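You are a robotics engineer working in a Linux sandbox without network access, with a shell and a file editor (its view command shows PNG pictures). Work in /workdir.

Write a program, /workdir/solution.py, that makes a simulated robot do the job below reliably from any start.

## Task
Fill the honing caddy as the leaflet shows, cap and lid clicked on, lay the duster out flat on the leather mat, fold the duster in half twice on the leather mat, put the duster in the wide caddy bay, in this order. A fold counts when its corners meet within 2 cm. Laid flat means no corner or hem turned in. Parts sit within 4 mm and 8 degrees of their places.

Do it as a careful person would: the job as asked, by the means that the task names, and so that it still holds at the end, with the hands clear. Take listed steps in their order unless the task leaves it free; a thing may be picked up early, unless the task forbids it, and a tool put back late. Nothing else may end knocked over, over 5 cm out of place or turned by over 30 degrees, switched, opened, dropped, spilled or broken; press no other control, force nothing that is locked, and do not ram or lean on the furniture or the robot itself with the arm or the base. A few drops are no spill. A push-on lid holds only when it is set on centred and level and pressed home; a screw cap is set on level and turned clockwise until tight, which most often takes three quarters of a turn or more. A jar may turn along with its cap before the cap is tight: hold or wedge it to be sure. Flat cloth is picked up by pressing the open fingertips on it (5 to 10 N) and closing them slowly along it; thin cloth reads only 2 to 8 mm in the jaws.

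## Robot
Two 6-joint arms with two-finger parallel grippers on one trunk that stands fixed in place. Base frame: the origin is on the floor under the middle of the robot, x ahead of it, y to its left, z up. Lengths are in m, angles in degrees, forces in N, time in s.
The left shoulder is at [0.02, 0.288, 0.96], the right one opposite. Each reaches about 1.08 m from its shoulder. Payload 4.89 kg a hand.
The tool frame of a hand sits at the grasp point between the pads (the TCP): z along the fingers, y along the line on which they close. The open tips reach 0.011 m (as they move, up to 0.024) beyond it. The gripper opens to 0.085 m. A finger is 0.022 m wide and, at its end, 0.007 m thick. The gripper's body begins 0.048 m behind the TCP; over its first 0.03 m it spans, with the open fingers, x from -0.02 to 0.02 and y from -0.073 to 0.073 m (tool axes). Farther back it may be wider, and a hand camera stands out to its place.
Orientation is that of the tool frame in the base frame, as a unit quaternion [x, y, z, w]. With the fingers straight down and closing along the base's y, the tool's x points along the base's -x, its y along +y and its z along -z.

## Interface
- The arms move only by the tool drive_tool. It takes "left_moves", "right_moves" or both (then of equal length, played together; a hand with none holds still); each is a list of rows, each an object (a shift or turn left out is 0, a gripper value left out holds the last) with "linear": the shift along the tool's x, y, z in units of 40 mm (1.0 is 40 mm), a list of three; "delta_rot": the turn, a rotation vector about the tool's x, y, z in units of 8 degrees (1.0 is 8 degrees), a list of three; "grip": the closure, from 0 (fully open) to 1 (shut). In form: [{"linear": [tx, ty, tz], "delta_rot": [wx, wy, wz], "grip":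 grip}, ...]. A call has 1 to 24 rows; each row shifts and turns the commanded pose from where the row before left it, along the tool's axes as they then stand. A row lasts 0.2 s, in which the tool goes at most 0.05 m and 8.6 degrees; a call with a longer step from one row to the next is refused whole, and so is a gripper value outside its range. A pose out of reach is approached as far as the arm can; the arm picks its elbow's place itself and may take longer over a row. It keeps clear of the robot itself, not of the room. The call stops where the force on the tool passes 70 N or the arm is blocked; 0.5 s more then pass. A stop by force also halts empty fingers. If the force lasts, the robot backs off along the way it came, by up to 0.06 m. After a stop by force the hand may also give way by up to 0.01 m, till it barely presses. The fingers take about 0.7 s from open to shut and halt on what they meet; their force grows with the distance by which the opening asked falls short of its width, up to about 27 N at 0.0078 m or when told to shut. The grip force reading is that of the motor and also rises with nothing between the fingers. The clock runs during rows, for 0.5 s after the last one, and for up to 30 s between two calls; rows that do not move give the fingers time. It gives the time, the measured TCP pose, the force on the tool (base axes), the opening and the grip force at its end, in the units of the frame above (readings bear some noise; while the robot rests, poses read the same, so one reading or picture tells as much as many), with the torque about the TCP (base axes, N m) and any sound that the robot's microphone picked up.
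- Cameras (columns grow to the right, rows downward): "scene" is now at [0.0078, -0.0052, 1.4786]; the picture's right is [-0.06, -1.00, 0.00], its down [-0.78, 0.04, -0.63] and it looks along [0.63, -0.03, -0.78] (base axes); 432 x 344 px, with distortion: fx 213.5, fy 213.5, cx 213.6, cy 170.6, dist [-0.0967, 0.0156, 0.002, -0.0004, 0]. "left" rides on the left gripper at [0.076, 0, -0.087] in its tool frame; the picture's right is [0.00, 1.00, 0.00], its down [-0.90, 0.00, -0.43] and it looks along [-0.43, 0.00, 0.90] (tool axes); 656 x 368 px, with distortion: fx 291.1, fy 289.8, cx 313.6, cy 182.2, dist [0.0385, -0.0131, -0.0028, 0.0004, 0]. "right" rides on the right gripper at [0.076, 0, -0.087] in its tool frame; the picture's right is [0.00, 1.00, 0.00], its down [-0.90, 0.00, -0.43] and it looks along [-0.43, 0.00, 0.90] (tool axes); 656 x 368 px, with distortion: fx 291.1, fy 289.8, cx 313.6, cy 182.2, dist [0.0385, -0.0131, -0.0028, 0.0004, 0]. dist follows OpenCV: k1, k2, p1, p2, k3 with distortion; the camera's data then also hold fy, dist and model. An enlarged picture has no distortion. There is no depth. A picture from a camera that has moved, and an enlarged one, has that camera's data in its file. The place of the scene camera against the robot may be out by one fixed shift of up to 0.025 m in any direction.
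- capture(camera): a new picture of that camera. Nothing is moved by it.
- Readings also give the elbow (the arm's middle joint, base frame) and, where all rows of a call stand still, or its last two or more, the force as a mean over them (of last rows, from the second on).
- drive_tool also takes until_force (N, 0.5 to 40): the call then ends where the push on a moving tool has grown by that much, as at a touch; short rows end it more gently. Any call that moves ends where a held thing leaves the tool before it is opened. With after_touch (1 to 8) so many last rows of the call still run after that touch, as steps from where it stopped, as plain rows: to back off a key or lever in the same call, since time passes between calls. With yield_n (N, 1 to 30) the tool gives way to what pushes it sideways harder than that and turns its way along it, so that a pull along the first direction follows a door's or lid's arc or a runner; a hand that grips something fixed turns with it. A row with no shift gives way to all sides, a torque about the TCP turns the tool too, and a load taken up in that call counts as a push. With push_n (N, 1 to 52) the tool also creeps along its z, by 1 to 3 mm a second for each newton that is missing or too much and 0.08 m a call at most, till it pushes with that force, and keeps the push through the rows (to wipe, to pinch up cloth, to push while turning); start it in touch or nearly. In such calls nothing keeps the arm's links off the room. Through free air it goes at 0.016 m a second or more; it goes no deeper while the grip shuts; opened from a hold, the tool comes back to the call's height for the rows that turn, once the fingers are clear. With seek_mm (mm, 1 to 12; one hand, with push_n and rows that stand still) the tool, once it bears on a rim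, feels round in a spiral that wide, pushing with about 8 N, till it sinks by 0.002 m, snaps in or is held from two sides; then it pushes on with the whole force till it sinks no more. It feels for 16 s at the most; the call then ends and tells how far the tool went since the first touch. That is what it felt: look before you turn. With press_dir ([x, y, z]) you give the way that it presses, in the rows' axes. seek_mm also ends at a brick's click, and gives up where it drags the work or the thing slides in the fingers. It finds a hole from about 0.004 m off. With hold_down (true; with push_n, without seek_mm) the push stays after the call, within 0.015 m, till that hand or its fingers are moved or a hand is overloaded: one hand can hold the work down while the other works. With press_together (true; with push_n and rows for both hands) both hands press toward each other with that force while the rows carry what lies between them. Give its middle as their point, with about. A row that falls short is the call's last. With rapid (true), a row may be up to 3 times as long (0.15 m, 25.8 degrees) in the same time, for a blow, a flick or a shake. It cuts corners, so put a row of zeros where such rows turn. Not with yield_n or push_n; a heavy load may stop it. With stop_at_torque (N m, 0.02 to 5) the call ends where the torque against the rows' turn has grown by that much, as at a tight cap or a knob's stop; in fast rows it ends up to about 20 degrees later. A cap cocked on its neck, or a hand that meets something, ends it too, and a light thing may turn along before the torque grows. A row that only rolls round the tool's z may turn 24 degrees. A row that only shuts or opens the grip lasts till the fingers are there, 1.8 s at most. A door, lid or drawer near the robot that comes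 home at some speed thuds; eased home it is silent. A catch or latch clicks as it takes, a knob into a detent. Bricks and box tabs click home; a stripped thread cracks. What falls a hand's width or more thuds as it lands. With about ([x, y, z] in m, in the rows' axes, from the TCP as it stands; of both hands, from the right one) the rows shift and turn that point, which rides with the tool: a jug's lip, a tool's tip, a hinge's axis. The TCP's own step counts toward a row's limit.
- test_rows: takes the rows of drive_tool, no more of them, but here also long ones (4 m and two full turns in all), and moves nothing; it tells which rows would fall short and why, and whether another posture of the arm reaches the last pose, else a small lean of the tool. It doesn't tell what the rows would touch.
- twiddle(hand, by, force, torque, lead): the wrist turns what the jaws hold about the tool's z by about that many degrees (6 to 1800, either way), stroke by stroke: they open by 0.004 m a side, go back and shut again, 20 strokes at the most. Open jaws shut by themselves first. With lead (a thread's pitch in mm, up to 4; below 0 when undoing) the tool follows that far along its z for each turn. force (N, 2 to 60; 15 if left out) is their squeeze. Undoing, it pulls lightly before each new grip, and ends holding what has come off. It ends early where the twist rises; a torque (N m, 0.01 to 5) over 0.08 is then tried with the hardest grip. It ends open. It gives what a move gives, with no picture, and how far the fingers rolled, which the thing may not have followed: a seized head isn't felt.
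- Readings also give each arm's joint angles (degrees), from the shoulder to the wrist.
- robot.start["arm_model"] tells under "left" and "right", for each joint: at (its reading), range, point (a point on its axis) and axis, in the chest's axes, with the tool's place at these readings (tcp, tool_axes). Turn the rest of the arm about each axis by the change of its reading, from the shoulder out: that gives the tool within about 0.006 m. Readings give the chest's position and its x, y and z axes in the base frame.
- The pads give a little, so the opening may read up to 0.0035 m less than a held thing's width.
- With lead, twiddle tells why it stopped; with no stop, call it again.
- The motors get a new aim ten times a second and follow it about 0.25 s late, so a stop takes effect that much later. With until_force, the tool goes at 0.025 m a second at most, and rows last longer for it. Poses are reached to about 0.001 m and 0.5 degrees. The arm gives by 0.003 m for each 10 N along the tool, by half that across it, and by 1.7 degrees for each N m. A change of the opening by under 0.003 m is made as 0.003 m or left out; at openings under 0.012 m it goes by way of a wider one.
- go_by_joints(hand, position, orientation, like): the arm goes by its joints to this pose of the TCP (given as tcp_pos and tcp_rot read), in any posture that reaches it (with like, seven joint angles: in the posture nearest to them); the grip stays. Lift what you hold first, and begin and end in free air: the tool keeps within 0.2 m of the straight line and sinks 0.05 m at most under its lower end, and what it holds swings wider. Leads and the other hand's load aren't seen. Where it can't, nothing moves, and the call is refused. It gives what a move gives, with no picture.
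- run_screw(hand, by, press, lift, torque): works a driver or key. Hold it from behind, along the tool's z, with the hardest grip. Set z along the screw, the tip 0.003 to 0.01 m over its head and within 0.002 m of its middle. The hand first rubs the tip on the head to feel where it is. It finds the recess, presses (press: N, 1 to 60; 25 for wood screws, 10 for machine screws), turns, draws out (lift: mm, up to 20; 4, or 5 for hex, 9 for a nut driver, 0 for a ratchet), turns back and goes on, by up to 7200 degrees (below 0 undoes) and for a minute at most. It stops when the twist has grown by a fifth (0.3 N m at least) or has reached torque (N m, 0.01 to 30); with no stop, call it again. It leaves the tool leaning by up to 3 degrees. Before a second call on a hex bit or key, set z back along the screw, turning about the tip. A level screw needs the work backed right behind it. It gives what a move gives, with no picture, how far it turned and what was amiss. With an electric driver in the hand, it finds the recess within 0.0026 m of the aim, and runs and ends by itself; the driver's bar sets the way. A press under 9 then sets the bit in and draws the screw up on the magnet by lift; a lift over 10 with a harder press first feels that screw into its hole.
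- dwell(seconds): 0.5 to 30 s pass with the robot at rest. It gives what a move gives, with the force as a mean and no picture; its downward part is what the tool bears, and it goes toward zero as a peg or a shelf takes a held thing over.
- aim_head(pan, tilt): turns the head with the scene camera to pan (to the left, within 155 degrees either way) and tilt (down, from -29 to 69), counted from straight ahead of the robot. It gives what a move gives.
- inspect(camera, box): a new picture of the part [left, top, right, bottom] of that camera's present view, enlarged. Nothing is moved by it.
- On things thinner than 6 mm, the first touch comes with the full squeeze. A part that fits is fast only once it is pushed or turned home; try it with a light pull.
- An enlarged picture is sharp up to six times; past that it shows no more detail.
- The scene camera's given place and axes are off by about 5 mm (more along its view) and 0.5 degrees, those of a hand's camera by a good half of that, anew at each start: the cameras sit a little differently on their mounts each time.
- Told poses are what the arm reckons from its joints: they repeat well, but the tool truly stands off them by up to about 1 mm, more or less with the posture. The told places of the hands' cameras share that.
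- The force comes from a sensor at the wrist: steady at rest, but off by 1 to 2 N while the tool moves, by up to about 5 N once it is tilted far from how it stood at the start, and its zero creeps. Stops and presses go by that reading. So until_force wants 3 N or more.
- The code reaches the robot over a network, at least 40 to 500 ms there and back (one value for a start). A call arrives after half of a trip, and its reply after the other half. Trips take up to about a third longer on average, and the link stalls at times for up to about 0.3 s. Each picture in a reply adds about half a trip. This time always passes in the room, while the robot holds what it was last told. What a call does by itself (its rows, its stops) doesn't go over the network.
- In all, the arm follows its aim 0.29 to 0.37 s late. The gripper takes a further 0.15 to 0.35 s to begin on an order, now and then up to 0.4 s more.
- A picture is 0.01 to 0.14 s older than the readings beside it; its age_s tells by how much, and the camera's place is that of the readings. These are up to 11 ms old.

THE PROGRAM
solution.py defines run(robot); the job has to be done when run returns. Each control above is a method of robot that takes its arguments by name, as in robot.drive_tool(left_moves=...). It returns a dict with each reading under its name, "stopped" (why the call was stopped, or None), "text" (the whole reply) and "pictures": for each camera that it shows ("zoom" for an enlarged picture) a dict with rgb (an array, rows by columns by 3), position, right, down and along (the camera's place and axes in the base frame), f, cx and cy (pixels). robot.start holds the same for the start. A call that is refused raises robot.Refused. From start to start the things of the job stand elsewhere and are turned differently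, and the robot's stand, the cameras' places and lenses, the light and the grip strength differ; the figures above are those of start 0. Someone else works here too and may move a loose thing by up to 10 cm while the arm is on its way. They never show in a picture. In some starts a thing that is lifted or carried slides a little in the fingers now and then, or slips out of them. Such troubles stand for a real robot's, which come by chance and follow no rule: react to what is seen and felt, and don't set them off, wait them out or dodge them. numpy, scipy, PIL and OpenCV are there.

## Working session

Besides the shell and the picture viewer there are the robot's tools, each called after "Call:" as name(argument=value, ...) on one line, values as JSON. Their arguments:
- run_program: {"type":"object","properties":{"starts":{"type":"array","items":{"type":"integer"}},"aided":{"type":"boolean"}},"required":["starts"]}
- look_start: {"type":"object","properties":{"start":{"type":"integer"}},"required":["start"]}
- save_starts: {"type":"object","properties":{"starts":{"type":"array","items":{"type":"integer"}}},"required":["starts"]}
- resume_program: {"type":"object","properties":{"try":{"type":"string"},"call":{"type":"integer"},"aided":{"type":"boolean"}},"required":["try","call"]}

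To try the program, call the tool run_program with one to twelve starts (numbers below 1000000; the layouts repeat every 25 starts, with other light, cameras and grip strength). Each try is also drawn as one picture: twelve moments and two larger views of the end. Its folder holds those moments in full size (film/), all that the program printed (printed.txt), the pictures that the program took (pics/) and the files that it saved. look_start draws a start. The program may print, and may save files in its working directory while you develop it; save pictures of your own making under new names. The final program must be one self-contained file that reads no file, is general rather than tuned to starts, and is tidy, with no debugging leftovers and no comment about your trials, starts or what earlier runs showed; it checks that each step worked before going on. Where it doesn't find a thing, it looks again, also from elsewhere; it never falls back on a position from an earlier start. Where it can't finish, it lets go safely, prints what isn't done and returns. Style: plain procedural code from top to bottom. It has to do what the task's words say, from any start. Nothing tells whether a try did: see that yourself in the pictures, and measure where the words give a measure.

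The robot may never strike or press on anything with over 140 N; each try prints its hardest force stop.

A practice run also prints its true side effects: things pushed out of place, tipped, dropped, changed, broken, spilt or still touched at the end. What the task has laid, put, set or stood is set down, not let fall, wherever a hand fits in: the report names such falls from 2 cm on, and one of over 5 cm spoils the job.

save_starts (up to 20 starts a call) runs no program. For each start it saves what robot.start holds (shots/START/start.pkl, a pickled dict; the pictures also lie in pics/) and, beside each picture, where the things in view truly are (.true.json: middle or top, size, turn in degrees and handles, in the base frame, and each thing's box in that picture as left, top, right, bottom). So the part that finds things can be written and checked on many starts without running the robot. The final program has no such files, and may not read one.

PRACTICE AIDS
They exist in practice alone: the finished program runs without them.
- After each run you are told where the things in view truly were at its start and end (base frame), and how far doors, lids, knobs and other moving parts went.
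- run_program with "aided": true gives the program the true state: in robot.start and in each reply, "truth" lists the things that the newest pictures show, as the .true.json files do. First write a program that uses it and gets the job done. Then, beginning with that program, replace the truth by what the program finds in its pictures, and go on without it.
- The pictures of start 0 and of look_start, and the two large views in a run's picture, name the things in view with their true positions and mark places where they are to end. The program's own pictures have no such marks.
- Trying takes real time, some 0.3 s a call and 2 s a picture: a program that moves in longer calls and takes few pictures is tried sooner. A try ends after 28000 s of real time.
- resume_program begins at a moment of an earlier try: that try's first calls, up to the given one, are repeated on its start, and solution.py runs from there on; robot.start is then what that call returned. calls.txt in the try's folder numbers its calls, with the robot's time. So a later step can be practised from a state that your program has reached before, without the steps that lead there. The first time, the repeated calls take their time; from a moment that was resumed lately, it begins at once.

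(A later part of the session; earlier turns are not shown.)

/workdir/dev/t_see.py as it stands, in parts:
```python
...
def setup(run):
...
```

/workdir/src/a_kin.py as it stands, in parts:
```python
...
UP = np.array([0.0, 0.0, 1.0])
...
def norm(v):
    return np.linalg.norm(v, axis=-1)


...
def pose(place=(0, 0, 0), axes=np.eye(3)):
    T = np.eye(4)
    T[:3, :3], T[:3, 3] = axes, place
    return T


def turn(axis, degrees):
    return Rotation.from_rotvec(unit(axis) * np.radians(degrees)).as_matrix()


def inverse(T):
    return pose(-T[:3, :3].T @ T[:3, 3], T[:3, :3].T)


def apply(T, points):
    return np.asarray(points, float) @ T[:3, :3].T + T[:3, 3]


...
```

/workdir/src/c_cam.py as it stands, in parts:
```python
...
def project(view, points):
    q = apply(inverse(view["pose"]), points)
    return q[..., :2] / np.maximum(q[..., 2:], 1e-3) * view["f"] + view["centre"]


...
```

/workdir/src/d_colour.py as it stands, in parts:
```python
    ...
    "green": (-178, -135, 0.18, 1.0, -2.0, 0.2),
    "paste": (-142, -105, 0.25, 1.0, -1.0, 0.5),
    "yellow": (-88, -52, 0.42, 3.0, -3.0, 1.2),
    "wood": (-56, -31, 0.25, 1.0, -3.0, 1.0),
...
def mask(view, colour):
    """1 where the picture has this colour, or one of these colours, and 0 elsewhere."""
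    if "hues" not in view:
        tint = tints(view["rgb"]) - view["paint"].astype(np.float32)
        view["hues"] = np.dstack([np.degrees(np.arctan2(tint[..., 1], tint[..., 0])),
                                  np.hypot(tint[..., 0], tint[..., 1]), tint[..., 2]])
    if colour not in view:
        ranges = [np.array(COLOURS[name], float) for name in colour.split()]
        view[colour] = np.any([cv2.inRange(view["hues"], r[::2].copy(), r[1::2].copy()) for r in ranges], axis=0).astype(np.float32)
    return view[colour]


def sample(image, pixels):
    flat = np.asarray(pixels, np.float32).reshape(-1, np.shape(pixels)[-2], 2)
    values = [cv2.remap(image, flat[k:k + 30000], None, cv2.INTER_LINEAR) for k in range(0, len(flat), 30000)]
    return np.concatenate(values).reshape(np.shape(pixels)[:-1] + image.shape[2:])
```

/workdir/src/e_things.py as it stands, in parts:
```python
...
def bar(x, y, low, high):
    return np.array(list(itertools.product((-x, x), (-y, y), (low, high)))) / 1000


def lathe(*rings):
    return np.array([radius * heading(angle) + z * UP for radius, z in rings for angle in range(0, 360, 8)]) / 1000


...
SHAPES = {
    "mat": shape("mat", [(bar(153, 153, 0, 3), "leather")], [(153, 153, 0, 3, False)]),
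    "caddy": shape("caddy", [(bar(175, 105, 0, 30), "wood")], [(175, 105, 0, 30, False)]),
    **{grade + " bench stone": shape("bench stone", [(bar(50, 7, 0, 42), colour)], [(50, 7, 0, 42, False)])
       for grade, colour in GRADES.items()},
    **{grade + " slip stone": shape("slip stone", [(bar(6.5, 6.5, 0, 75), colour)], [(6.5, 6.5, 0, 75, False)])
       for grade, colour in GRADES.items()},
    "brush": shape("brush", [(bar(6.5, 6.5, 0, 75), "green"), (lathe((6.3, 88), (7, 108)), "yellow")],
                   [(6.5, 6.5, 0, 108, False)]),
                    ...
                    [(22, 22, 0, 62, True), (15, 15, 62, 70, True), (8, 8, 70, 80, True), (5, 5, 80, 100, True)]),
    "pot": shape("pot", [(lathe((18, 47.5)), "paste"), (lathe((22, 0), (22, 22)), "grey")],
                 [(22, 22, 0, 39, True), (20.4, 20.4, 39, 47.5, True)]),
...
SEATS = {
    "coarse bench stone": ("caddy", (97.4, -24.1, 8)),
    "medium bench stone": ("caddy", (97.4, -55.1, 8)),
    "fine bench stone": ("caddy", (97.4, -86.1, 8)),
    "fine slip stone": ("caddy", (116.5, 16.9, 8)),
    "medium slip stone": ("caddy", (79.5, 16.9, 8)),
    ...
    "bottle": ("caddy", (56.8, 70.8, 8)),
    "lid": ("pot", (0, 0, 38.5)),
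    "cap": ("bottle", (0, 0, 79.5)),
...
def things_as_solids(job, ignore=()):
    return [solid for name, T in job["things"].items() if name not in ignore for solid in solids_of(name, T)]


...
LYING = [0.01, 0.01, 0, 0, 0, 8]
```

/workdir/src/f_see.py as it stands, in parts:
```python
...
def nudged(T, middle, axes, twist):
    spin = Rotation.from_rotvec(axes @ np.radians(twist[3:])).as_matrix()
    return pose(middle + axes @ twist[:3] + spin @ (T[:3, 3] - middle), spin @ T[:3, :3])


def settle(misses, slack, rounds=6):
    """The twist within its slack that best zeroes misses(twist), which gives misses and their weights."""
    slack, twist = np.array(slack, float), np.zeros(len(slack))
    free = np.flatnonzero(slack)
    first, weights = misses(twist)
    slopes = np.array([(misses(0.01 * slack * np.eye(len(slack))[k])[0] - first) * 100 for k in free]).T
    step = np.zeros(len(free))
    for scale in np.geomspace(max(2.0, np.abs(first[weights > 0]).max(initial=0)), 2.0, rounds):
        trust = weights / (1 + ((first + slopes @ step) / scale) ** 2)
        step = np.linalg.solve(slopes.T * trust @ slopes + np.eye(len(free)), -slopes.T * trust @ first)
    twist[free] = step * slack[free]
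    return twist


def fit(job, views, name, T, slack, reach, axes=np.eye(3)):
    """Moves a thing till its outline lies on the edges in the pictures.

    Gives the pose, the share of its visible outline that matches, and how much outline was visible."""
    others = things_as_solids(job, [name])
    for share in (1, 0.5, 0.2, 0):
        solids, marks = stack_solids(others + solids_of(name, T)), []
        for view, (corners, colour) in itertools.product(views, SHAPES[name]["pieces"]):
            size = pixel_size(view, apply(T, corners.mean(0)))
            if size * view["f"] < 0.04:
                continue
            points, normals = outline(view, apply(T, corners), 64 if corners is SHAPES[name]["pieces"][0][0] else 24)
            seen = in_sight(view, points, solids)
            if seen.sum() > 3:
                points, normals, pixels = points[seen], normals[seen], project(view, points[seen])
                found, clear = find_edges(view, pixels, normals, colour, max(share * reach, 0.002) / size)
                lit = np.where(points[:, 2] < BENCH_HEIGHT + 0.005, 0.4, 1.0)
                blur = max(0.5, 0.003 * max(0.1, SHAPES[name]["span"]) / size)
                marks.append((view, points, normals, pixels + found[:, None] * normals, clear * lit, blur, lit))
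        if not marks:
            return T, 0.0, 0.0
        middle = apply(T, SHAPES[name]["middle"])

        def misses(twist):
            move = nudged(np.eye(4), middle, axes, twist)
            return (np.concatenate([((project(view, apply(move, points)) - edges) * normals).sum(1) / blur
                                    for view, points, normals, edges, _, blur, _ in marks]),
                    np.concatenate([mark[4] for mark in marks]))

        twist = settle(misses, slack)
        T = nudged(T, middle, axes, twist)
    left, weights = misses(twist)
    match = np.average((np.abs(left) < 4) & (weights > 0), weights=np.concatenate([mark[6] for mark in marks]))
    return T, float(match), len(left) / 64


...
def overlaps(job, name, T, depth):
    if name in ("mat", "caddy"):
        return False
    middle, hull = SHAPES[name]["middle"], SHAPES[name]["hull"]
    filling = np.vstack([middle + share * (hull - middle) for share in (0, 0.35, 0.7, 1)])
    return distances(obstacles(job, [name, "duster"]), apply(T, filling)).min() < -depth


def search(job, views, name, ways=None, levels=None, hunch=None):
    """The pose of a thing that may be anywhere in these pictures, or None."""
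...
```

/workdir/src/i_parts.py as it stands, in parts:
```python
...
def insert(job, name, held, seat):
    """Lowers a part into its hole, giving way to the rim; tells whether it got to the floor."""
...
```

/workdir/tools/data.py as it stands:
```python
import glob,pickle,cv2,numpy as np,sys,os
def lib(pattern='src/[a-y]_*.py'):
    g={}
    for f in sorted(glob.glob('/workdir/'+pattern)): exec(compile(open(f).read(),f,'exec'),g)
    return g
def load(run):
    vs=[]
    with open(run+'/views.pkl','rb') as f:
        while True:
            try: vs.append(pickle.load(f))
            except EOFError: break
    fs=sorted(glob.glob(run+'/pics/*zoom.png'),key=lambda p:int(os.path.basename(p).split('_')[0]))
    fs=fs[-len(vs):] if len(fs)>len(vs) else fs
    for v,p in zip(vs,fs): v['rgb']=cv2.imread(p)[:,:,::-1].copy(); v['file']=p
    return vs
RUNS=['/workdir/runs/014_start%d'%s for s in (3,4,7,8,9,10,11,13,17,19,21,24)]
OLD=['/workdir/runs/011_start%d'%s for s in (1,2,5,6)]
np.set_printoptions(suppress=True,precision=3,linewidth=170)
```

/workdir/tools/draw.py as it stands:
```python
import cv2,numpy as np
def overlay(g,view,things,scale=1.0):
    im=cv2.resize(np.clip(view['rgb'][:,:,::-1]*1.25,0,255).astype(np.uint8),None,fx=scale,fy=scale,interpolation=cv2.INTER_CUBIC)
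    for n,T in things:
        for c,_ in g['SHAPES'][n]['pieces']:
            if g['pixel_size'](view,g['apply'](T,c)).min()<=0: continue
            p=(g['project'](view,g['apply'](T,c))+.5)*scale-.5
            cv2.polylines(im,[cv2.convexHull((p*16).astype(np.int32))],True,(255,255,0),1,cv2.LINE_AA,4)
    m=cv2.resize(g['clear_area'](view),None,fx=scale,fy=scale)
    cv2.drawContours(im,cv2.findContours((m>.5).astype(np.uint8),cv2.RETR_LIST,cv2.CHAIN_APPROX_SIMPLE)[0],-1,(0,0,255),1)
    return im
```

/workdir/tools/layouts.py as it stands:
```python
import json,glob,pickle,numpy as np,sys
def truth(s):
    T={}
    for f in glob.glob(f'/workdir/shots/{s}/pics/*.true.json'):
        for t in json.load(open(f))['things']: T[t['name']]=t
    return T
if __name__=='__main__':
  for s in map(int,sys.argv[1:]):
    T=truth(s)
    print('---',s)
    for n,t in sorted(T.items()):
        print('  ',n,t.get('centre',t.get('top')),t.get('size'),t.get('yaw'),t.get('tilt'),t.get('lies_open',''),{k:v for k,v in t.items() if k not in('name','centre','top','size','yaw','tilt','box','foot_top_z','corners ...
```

View /workdir/pics/m1.png

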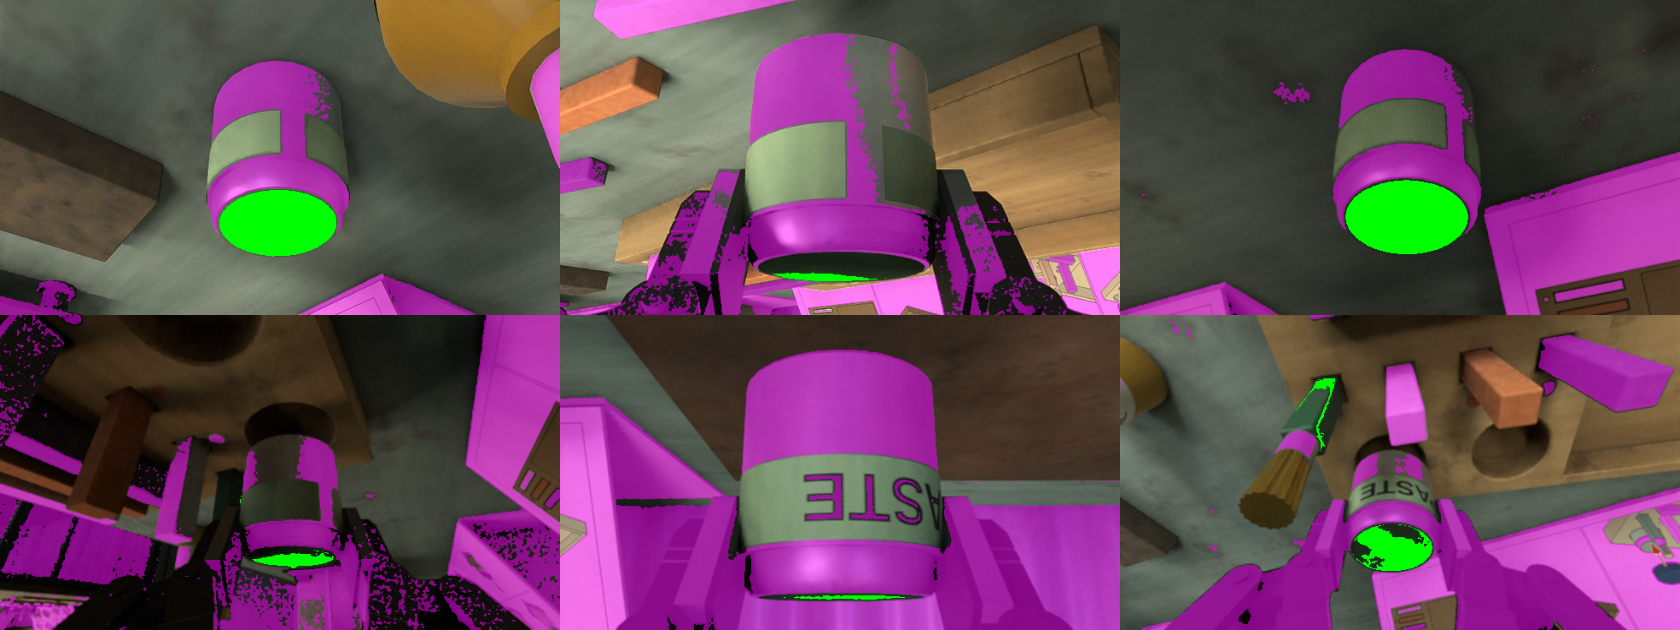

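```bash
cd /workdir && python - <<'E'
import re
def sub(f,a,b):
    s=open(f).read(); assert s.count(a)==1,(f,a,s.count(a)); open(f,'w').write(s.replace(a,b))
sub('src/d_colour.py','''    "paste": (-142, -105, 0.25, 1.0, -1.0, 0.5),
''','''    "paste": (-142, -100, 0.22, 1.0, -2.0, 0.5),
    "label": (-142, -70, 0.09, 0.35, -1.5, 1.0),
    "steel": (-12, 110, 0.065, 0.3, -2.0, 2.0),
''')
sub('src/d_colour.py','''tint[..., 2]])
''','''tint[..., 2]])
        view["hues"][view["rgb"].min(2) > 225] = GLARE
''')
sub('src/d_colour.py','''}

''','''}
GLARE = (25, 0.15, 1.0)

''')
sub('src/e_things.py','''def lathe(''','''def bevelled(x, y, high, edge=0.9):
    return np.vstack([bar(x - a, y - b, c, high - c) for a, b, c in edge * (1 - np.eye(3))])


def lathe(''')
sub('src/e_things.py','[(bar(50, 7, 0, 42), colour)]','[(bevelled(50, 7, 42), colour)]')
sub('src/e_things.py','[(bar(6.5, 6.5, 0, 75), colour)]','[(bevelled(6.5, 6.5, 75), colour)]')
sub('src/e_things.py','[(bar(6.5, 6.5, 0, 75), "green")','[(bevelled(6.5, 6.5, 75), "green")')
sub('src/e_things.py','''[(lathe((18, 47.5)), "paste"), (lathe((22, 0), (22, 22)), "grey")],''','''[(lathe((21, 0), (22, 1), (22, 39), (19.3, 47.5)), "steel label paste"),
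                         (lathe((18, 47.5)), "paste"), (lathe((22.2, 22.5), (22.2, 38.5)), "label")],''')
sub('src/e_things.py','"lid": ("pot", (0, 0, 38.5))','"lid": ("pot", (0, 0, 40.5))')
sub('src/f_see.py','''def settle(misses, slack, rounds=6):
    """The twist within its slack that best zeroes misses(twist), which gives misses and their weights."""
    slack, twist = np.array(slack, float), np.zeros(len(slack))
    free = np.flatnonzero(slack)
    first, weights = misses(twist)
    slopes = np.array([(misses(0.01 * slack * np.eye(len(slack))[k])[0] - first) * 100 for k in free]).T
    step = np.zeros(len(free))
    for scale in np.geomspace(max(2.0, np.abs(first[weights > 0]).max(initial=0)), 2.0, rounds):
        trust = weights / (1 + ((first + slopes @ step) / scale) ** 2)
        step = np.linalg.solve(slopes.T * trust @ slopes + np.eye(len(free)), -slopes.T * trust @ first)
    twist[free] = step * slack[free]
    return twist
''','''def settle(misses, slack, start=0.0):
    """The twist within its slack that best zeroes misses(twist), which gives misses and their weights."""
    slack, twist = np.array(slack, float), np.zeros(len(slack)) + start
    free = np.flatnonzero(slack)
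    first, weights = misses(twist)
    slopes = np.array([(misses(twist + 0.01 * slack * np.eye(len(slack))[k])[0] - first) * 100 for k in free]).T
    step = np.zeros(len(free))
    for scale in np.geomspace(max(2.0, np.abs(first[weights > 0]).max(initial=0)), 2.0, 6):
        trust = weights / (1 + ((first + slopes @ step) / scale) ** 2)
        step = np.linalg.solve(slopes.T * trust @ slopes + np.eye(len(free)),
                               -slopes.T * trust @ first - twist[free] / slack[free])
    twist[free] += step * slack[free]
    return twist
''')
sub('src/f_see.py','''    others = things_as_solids(job, [name])
''','''    others, first, twist = things_as_solids(job, [name]), T, np.zeros(6)
    middle = apply(T, SHAPES[name]["middle"])
''')
sub('src/f_see.py','''        middle = apply(T, SHAPES[name]["middle"])

        def misses(twist):
            move = nudged(np.eye(4), middle, axes, twist)
''','''        back = inverse(T)

        def misses(twist):
            move = nudged(first, middle, axes, twist) @ back
''')
sub('src/f_see.py','''        twist = settle(misses, slack)
        T = nudged(T, middle, axes, twist)
''','''        twist = settle(misses, slack, twist)
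        T = nudged(first, middle, axes, twist)
''')
sub('src/f_see.py','64 if corners is SHAPES[name]["pieces"][0][0] else 24)','64 if corners is SHAPES[name]["pieces"][0][0] else 32)')
E
cat > tools/ed.py <<'E'
def sub(f,a,b):
    f='/workdir/'+f; s=open(f).read(); assert s.count(a)==1,(f,a,s.count(a)); open(f,'w').write(s.replace(a,b))
def between(f,a,b,new):
    f='/workdir/'+f; s=open(f).read(); i=s.index(a); j=s.index(b,i) if b else len(s); open(f,'w').write(s[:i]+new+s[j:])
E
cat > dev/t_seat.py <<'E'
import sys; sys.path.insert(0,'tools')
from data import *
g=lib(); globals().update({k:v for k,v in g.items() if not k.startswith('__')})
NAMES={'brush':'brass wire brush','bottle':'honing oil bottle','pot':'polishing paste pot','cap':'nozzle cap','lid':'paste pot lid','caddy':'honing caddy','mat':'leather mat'}
for run in sys.argv[1:]:
    for v in load(run):
        if v['by'][0]!='take': continue
        v['rgb']=v['rgb'].astype(np.float32); job=v['job']; H=v['hands']['right'][0]
        name=min((n for n in SEATS if n in job['things']),key=lambda n:norm((apply(job['things'][n],SHAPES[n]['middle'])-apply(H,.02*UP))[:2]))
        K=job['things'][name]; P=search(job,[v],name,[K[:3,:3]],[apply(K,SHAPES[name]['hull'])[:,2].min()],hunch=K)
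        c=v['truth'][NAMES.get(name,name)]['centre']
        if P is None: print(run,v['n'],name,'NONE'); continue
        Q,m,s=fit(job,[v],name,P,[.005,.005,.005,0,0,5],.003)
        print(run[-6:],v['n'],name,((apply(P,SHAPES[name]['middle'])-c)*1000).round(1)[:2],'free z %.1f'%((Q-P)[2,3]*1000),'m %.2f'%m)
E
python dev/t_seat.py runs/015_start{0,3,7}; python dev/t_see.py | grep '|'
```

```text
start0 20 coarse bench stone [-0.5  0.9] free z -2.8 m 0.98
start0 36 medium bench stone [-0.9 -0.3] free z -1.5 m 1.00
start0 52 fine bench stone [-0.4 -0.3] free z -0.5 m 1.00
start0 68 pot [-0.8  0.5] free z -0.5 m 0.89
start0 100 fine slip stone [-0.1  0.6] free z -1.9 m 1.00
start0 123 medium slip stone [-0.3  0.3] free z -1.8 m 1.00
start0 139 coarse slip stone [0.  0.5] free z -2.7 m 0.99
start0 153 brush [0.2 0.4] free z -2.3 m 0.99
start3 20 coarse bench stone [-0.9 -1.6] free z -2.4 m 0.93
start3 36 medium bench stone [-1.1 -1.2] free z -0.5 m 1.00
start3 54 fine bench stone [-1.1 -1.3] free z -0.3 m 1.00
start3 70 pot [-0.1 -0.3] free z 0.5 m 0.94
start3 84 fine slip stone [-0.1 -1. ] free z -1.8 m 1.00
start3 100 medium slip stone [-1.5 -1. ] free z -0.6 m 1.00
start3 115 coarse slip stone [-1.7 -0.3] free z -2.1 m 1.00
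start3 132 brush [-0.6 -0.7] free z -0.7 m 0.95
start3 146 brush [-1.1 -0.3] free z -1.5 m 0.99
start3 171 pot [-0.1 -1. ] free z 1.0 m 0.92
start3 187 bottle [-0.2 -1.2] free z -0.6 m 0.88
start3 214 lid [-0.7 -1. ] free z -0.9 m 1.00
start7 20 coarse bench stone [ 0.3 -0.5] free z -3.2 m 0.98
start7 34 medium bench stone [-0.3  0. ] free z -1.6 m 1.00
start7 48 fine bench stone [-0.4 -0.5] free z -0.8 m 1.00
start7 63 fine slip stone [-0.4 -0.8] free z -1.9 m 1.00
start7 86 medium slip stone [-0.4  0. ] free z -1.5 m 1.00
start7 109 coarse slip stone [ 0.2 -1.1] free z -3.2 m 1.00
start7 125 brush [ 0.  -0.6] free z -2.3 m 0.93
start7 140 brush [ 0.2 -1.1] free z -0.9 m 1.00
start7 156 pot [-0.   0.3] free z 0.7 m 0.91
    |-1.0,-1.0 0.93|-1.4,-0.8 0.99|-1.4,-0.9 0.99|-1.3,-0.1 0.88|-1.6,-1.1 0.87|-1.2,-1.0 0.99|-1.0,-0.8 0.94|-1.0,-1.6 0.79|-0.7,-0.6 0.78|-1.4,-1.0 1.00|-1.3,-0.5 0.91|6.3
    |-0.4,-0.8 0.91|-1.0,-1.0 0.98|-0.7,-1.3 0.96|+0.3,-0.3 0.86|-0.4,-0.6 0.88|-0.9,-1.0 0.96|+0.1,-0.8 0.97|-0.4,+0.2 0.73|-0.8,-0.6 0.78|-0.4,-0.4 0.96|-0.0,+0.3 0.94|7.0
    |+0.5,-0.6 0.88|-0.7,-0.3 0.99|+0.2,+0.1 0.99|+0.4,-1.3 0.86|-0.6,-0.3 0.85|-0.8,-1.2 0.99|+1.0,-0.7 0.80|+0.3,-0.3 0.81|+0.8,+1.4 0.70|-0.2,-0.2 0.95|+0.0,-0.2 0.95|7.3
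    |+0.7,+0.4 0.91|+0.7,-0.5 0.89|+274.7,+249.6 0.78|+0.4,-0.1 0.97|+0.7,+0.1 0.87|+1.5,-0.0 0.97|+0.9,-0.3 0.79|+0.2,-0.5 0.88|+0.7,-0.6 0.77|+1.4,-0.5 0.91|+1.6,-0.2 0.89|6.3
    |-0.4,+0.9 0.93|-0.9,+0.8 0.99|+304.5,+237.1 0.76|-0.6,+0.5 0.91|-0.5,+0.2 0.95|-1.2,+0.8 0.94|-0.7,+0.8 0.97|+0.1,+0.6 0.87|-0.2,+1.2 0.72|-1.4,+0.6 0.93|-0.5,+1.3 0.94|7.0
    |-0.1,-0.4 0.86|-1.2,-0.8 0.97|-1.1,-1.1 0.99|-0.2,-0.2 0.86|-1.1,-1.3 0.93|-1.6,-1.3 0.85|-0.1,-0.4 0.95|+0.0,-0.1 0.90|-0.1,-1.3 0.72|-1.1,-1.5 0.93|-0.8,-1.2 0.90|6.6
    |-1.0,+0.4 0.80|-1.1,+1.2 0.99|-1.5,+1.6 0.98|-0.6,+1.6 0.89|-0.7,+1.4 0.90|-1.7,+1.1 0.98|-0.1,+2.3 0.98|-0.9,+1.3 0.84|-1.3,+2.1 0.77|-1.2,+0.4 1.00|-1.4,+0.8 0.90|6.3
    |+0.7,+0.1 0.90|+0.4,+0.5 0.88|+0.2,+0.4 0.81|+0.9,+1.0 0.79|+0.2,+0.7 0.86|+0.9,+0.1 0.87|+0.5,+0.2 0.86|+1.0,+0.4 0.81|+0.8,+0.8 0.76|+0.4,+0.6 0.91|+0.3,+0.8 0.83|6.2
    |-1.5,-0.0 0.93|-2.0,-0.2 0.91|-1.9,+0.9 0.77|-0.7,+1.6 0.82|-1.2,+0.2 0.95|-1.2,-0.2 0.85|-1.9,+0.6 0.85|-1.7,+0.2 0.81|-2.0,-0.3 0.71|-0.9,+0.4 0.96|-1.5,+0.5 0.87|6.3
    |+1.0,-0.7 0.97|+0.2,-0.8 0.96|+1.0,-1.1 1.00|+1.0,-0.3 0.85|-0.0,-1.0 0.94|-0.1,-1.7 0.97|+0.7,-0.7 0.76|-0.3,-0.6 0.81|+0.6,-0.7 0.73|+0.8,-0.5 0.95|+0.5,-0.4 0.92|6.2
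    |-0.9,+0.2 0.91|-1.1,+0.0 0.99|-0.8,-0.2 0.88|-0.5,+0.1 0.88|-0.9,-0.5 0.98|-0.7,-0.4 0.98|-0.5,+0.3 0.80|-1.1,+0.4 0.91|-0.6,+0.7 0.75|-0.2,+0.2 1.00|-0.6,+0.9 0.95|5.4
    |coarse bench stone NONE|-1.5,+0.0 0.97|-0.9,-0.5 1.00|-0.2,-0.1 0.89|-1.5,-0.5 0.97|-1.7,-0.4 0.98|-0.3,-0.6 0.94|-1.0,+0.1 0.75|-1.4,-0.1 0.83|-0.9,-1.2 0.91|-1.0,-0.9 0.94|6.6
    |+0.2,+0.6 0.83|medium bench stone NONE|fine bench stone NONE|coarse slip stone NONE|medium slip stone NONE|-0.7,+0.2 0.96|+0.1,+0.5 0.82|+0.2,+0.3 0.87|+0.8,+0.6 0.71|-0.2,+0.6 0.93|+0.4,+0.2 0.87|5.0
```

```bash
cd /workdir && cat > /tmp/a.py <<'E'
import sys; sys.path.insert(0,'dev')
from t_see import *
from draw import overlay
ims=[]
for s,n in ((8,'fine bench stone'),(9,'fine bench stone'),(24,'coarse bench stone')):
    job,vs,T,out=setup('runs/014_start%d'%s); t=T[n]
    P=pose(np.array(t['centre'])-.021*UP,turn(UP,t['yaw']))
    print(s,apply(inverse(job['bench']),t['centre']),t['yaw'],[fit(job,[v],n,P,LYING,.004)[1:] for v in vs[2:7]],overlaps(job,n,P,.003),T['cracked tile'] if 'cracked tile' in T else None)
    F=search(job,vs[3:7],n)
    ims.append(np.hstack([overlay(globals(),v,[(n,P)]+([(n,F)] if F is not None else []),.7) for v in vs[3:7]]))
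cv2.imwrite('pics/m1.png',np.vstack(ims))
E
python /tmp/a.py
```

```text
8 [ 0.541 -0.353  0.021] -48.0 [(0.0, 0.0), (0.0, 0.0), (0.8837209302325583, 0.171875), (0.9636363636363636, 0.40625), (0.946236559139785, 0.515625)] False {'name': 'cracked tile', 'centre': [1.089, -0.58, 0.75], 'size': [0.058, 0.15, 0.02], 'yaw': -45.0, 'tilt': 0, 'foot_top_z': [0.74, 0.76]}
9 [ 0.51  -0.35   0.021] -52.0 [(0.0, 0.0), (0.0, 0.0), (0.9285714285714285, 0.21875), (0.8169014084507041, 0.484375), (1.0, 0.640625)] False {'name': 'cracked tile', 'centre': [1.16, -0.509, 0.75], 'size': [0.058, 0.15, 0.02], 'yaw': -45.0, 'tilt': 0, 'foot_top_z': [0.74, 0.76]}
24 [ 0.421 -0.348  0.021] -38.0 [(0.0, 0.0), (0.0, 0.0), (0.86, 0.296875), (0.9315068493150686, 0.453125), (0.9500000000000002, 0.46875)] False {'name': 'cracked tile', 'centre': [1.16, -0.509, 0.75], 'size': [0.058, 0.15, 0.02], 'yaw': -45.0, 'tilt': 0, 'foot_top_z': [0.74, 0.76]}
```

View /workdir/pics/m1.png

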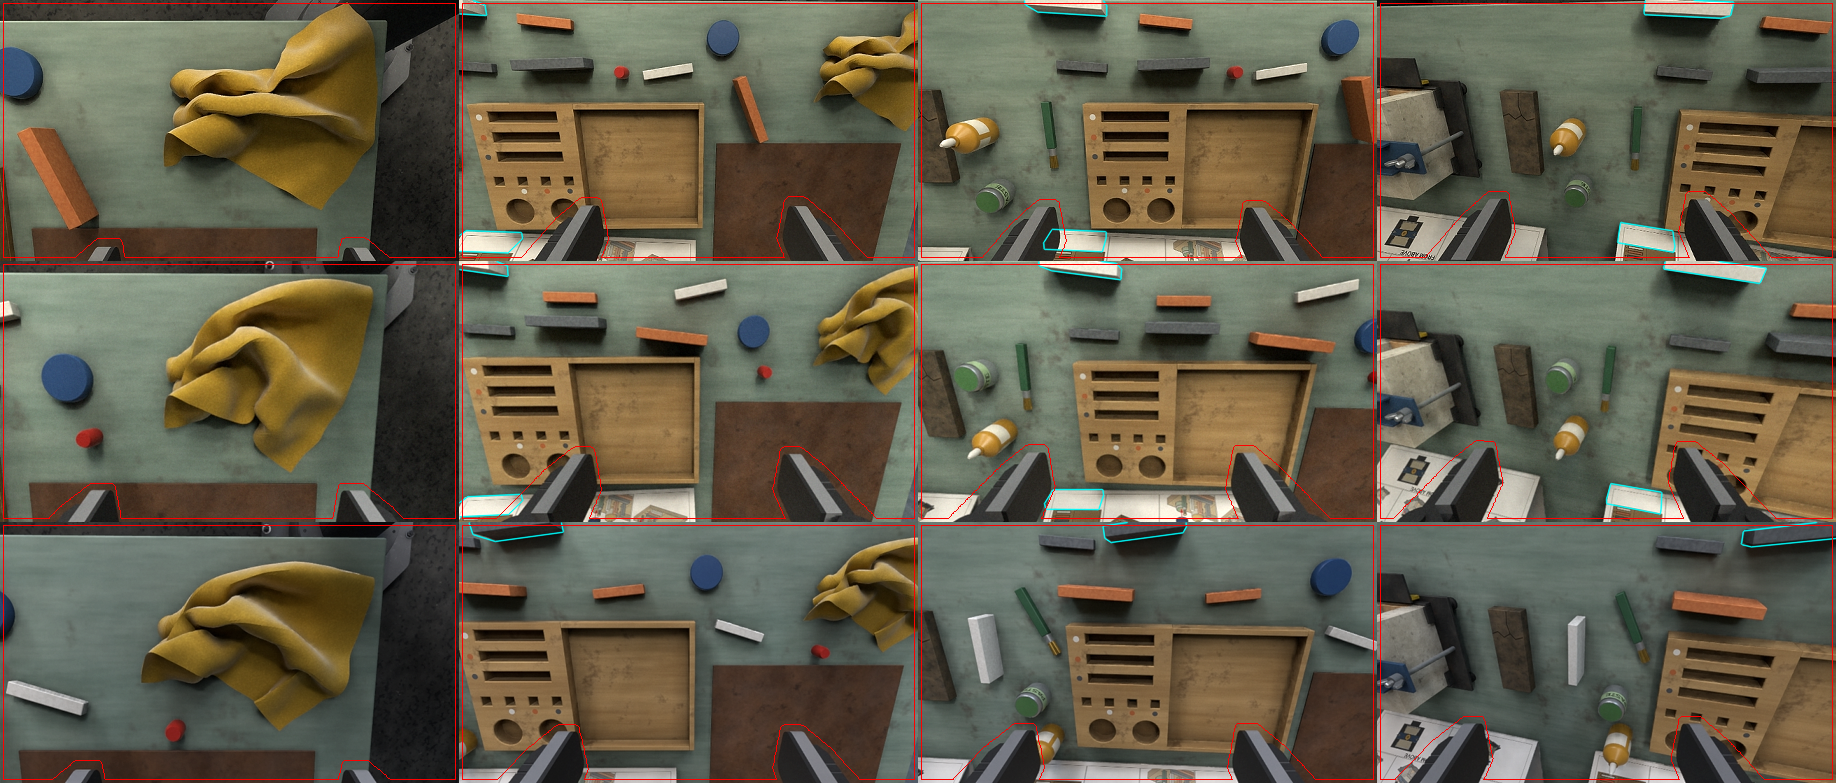

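```bash
cd /workdir && cat > /tmp/a.py <<'E'
import sys; sys.path.insert(0,'dev')
from t_see import *
ims=[]
def top(v,B,us,vs_,z=0):
    U,V=np.meshgrid(us,vs_); return sample(v['rgb'].astype(np.float32),project(v,apply(B,np.dstack([U,V,0*U+z]))))
us=np.arange(-.3,.35,.0015); ws=np.arange(.35,-.5,-.0015)
for run in ['runs/015_start0','runs/015_start3','runs/015_start7']:
    vs=load(run); B=vs[12]['job']['bench']; E=vs[12]['job']['mount error']['right']; v=vs[2]; v['pose']=v['told']@E
    ims.append(top(v,B,us,ws))
for s in (8,9,24,4,13):
    job,vs,T,out=setup('runs/014_start%d'%s); a=top(vs[3],job['bench'],us,ws); b=top(vs[2],job['bench'],us,ws); ims.append(np.where(a.sum(2,keepdims=True)>0,a,b))
for k,im in enumerate(ims):
    im=np.clip(im[:,:,::-1]*1.3,0,255).astype(np.uint8).copy()
    for w in(-.345,-.4,.255): y=int((.35-w)/.0015); cv2.line(im,(0,y),(500,y),(0,0,255),1)
    x=int((-.22+.3)/.0015); cv2.line(im,(x,0),(x,900),(0,0,255),1); ims[k]=im
cv2.imwrite('pics/m1.png',np.vstack([np.hstack(ims[:4]),np.hstack(ims[4:])]))
for s in range(25):
    T=truth(s); B=pose(T['leather mat']['top'],turn(UP,-45))
    P=apply(inverse(B),[T[NAMES.get(n,n)]['centre'] for n in SEATS if NAMES.get(n,n) in T])
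    print(s,len(P),P.min(0)[:2],P.max(0)[:2],'leaflet',apply(inverse(B),T['honing caddy leaflet']['centre'])[:2] if 'honing caddy leaflet' in T else '', 'mat',T['leather mat']['top'][:2],T['leather mat']['yaw'])
E
python /tmp/a.py
```

```text
0 11 [ 0.064 -0.305] [ 0.709 -0.071] leaflet  mat [0.651, 0.092] -45.0
1 11 [ 0.025 -0.343] [ 0.677 -0.006] leaflet  mat [0.686, 0.056] -45.0
2 11 [ 0.076 -0.349] [ 0.706 -0.128] leaflet  mat [0.686, 0.127] -45.0
3 11 [ 0.1   -0.322] [ 0.648 -0.107] leaflet  mat [0.721, 0.163] -45.0
4 11 [ 0.078 -0.333] [ 0.665 -0.035] leaflet  mat [0.651, 0.092] -45.0
5 11 [ 0.072 -0.34 ] [ 0.613 -0.026] leaflet  mat [0.721, 0.162] -45.0
6 11 [ 0.108 -0.322] [ 0.656 -0.128] leaflet  mat [0.757, 0.057] -45.0
7 11 [ 0.045 -0.34 ] [ 0.665 -0.016] leaflet  mat [0.651, 0.092] -45.0
8 11 [ 0.107 -0.353] [ 0.696 -0.069] leaflet  mat [0.651, 0.092] -45.0
9 11 [ 0.081 -0.351] [ 0.692 -0.099] leaflet  mat [0.721, 0.162] -45.0
10 11 [ 0.093 -0.338] [ 0.674 -0.082] leaflet  mat [0.721, 0.162] -45.0
11 11 [ 0.112 -0.343] [ 0.689 -0.086] leaflet  mat [0.651, 0.092] -45.0
12 11 [ 0.064 -0.33 ] [ 0.687 -0.015] leaflet  mat [0.651, 0.092] -45.0
13 11 [ 0.054 -0.327] [0.677 0.002] leaflet  mat [0.651, 0.021] -45.0
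14 11 [ 0.037 -0.34 ] [ 0.699 -0.005] leaflet  mat [0.651, 0.092] -45.0
15 11 [ 0.097 -0.339] [ 0.695 -0.078] leaflet  mat [0.651, 0.092] -45.0
16 11 [ 0.089 -0.353] [0.702 0.001] leaflet  mat [0.651, 0.092] -45.0
17 11 [ 0.064 -0.332] [ 0.702 -0.026] leaflet  mat [0.686, 0.127] -45.0
18 11 [ 0.047 -0.327] [ 0.677 -0.156] leaflet  mat [0.686, 0.127] -45.0
19 11 [ 0.059 -0.349] [ 0.687 -0.011] leaflet  mat [0.651, 0.092] -45.0
20 11 [ 0.102 -0.327] [ 0.72  -0.069] leaflet  mat [0.721, 0.162] -45.0
21 10 [ 0.114 -0.334] [ 0.688 -0.079] leaflet  mat [0.721, 0.163] -45.0
22 11 [ 0.122 -0.343] [ 0.684 -0.067] leaflet  mat [0.686, 0.127] -45.0
23 11 [-0.001 -0.328] [0.67  0.006] leaflet  mat [0.651, 0.092] -45.0
24 11 [-0.011 -0.349] [ 0.666 -0.02 ] leaflet  mat [0.721, 0.163] -45.0
```

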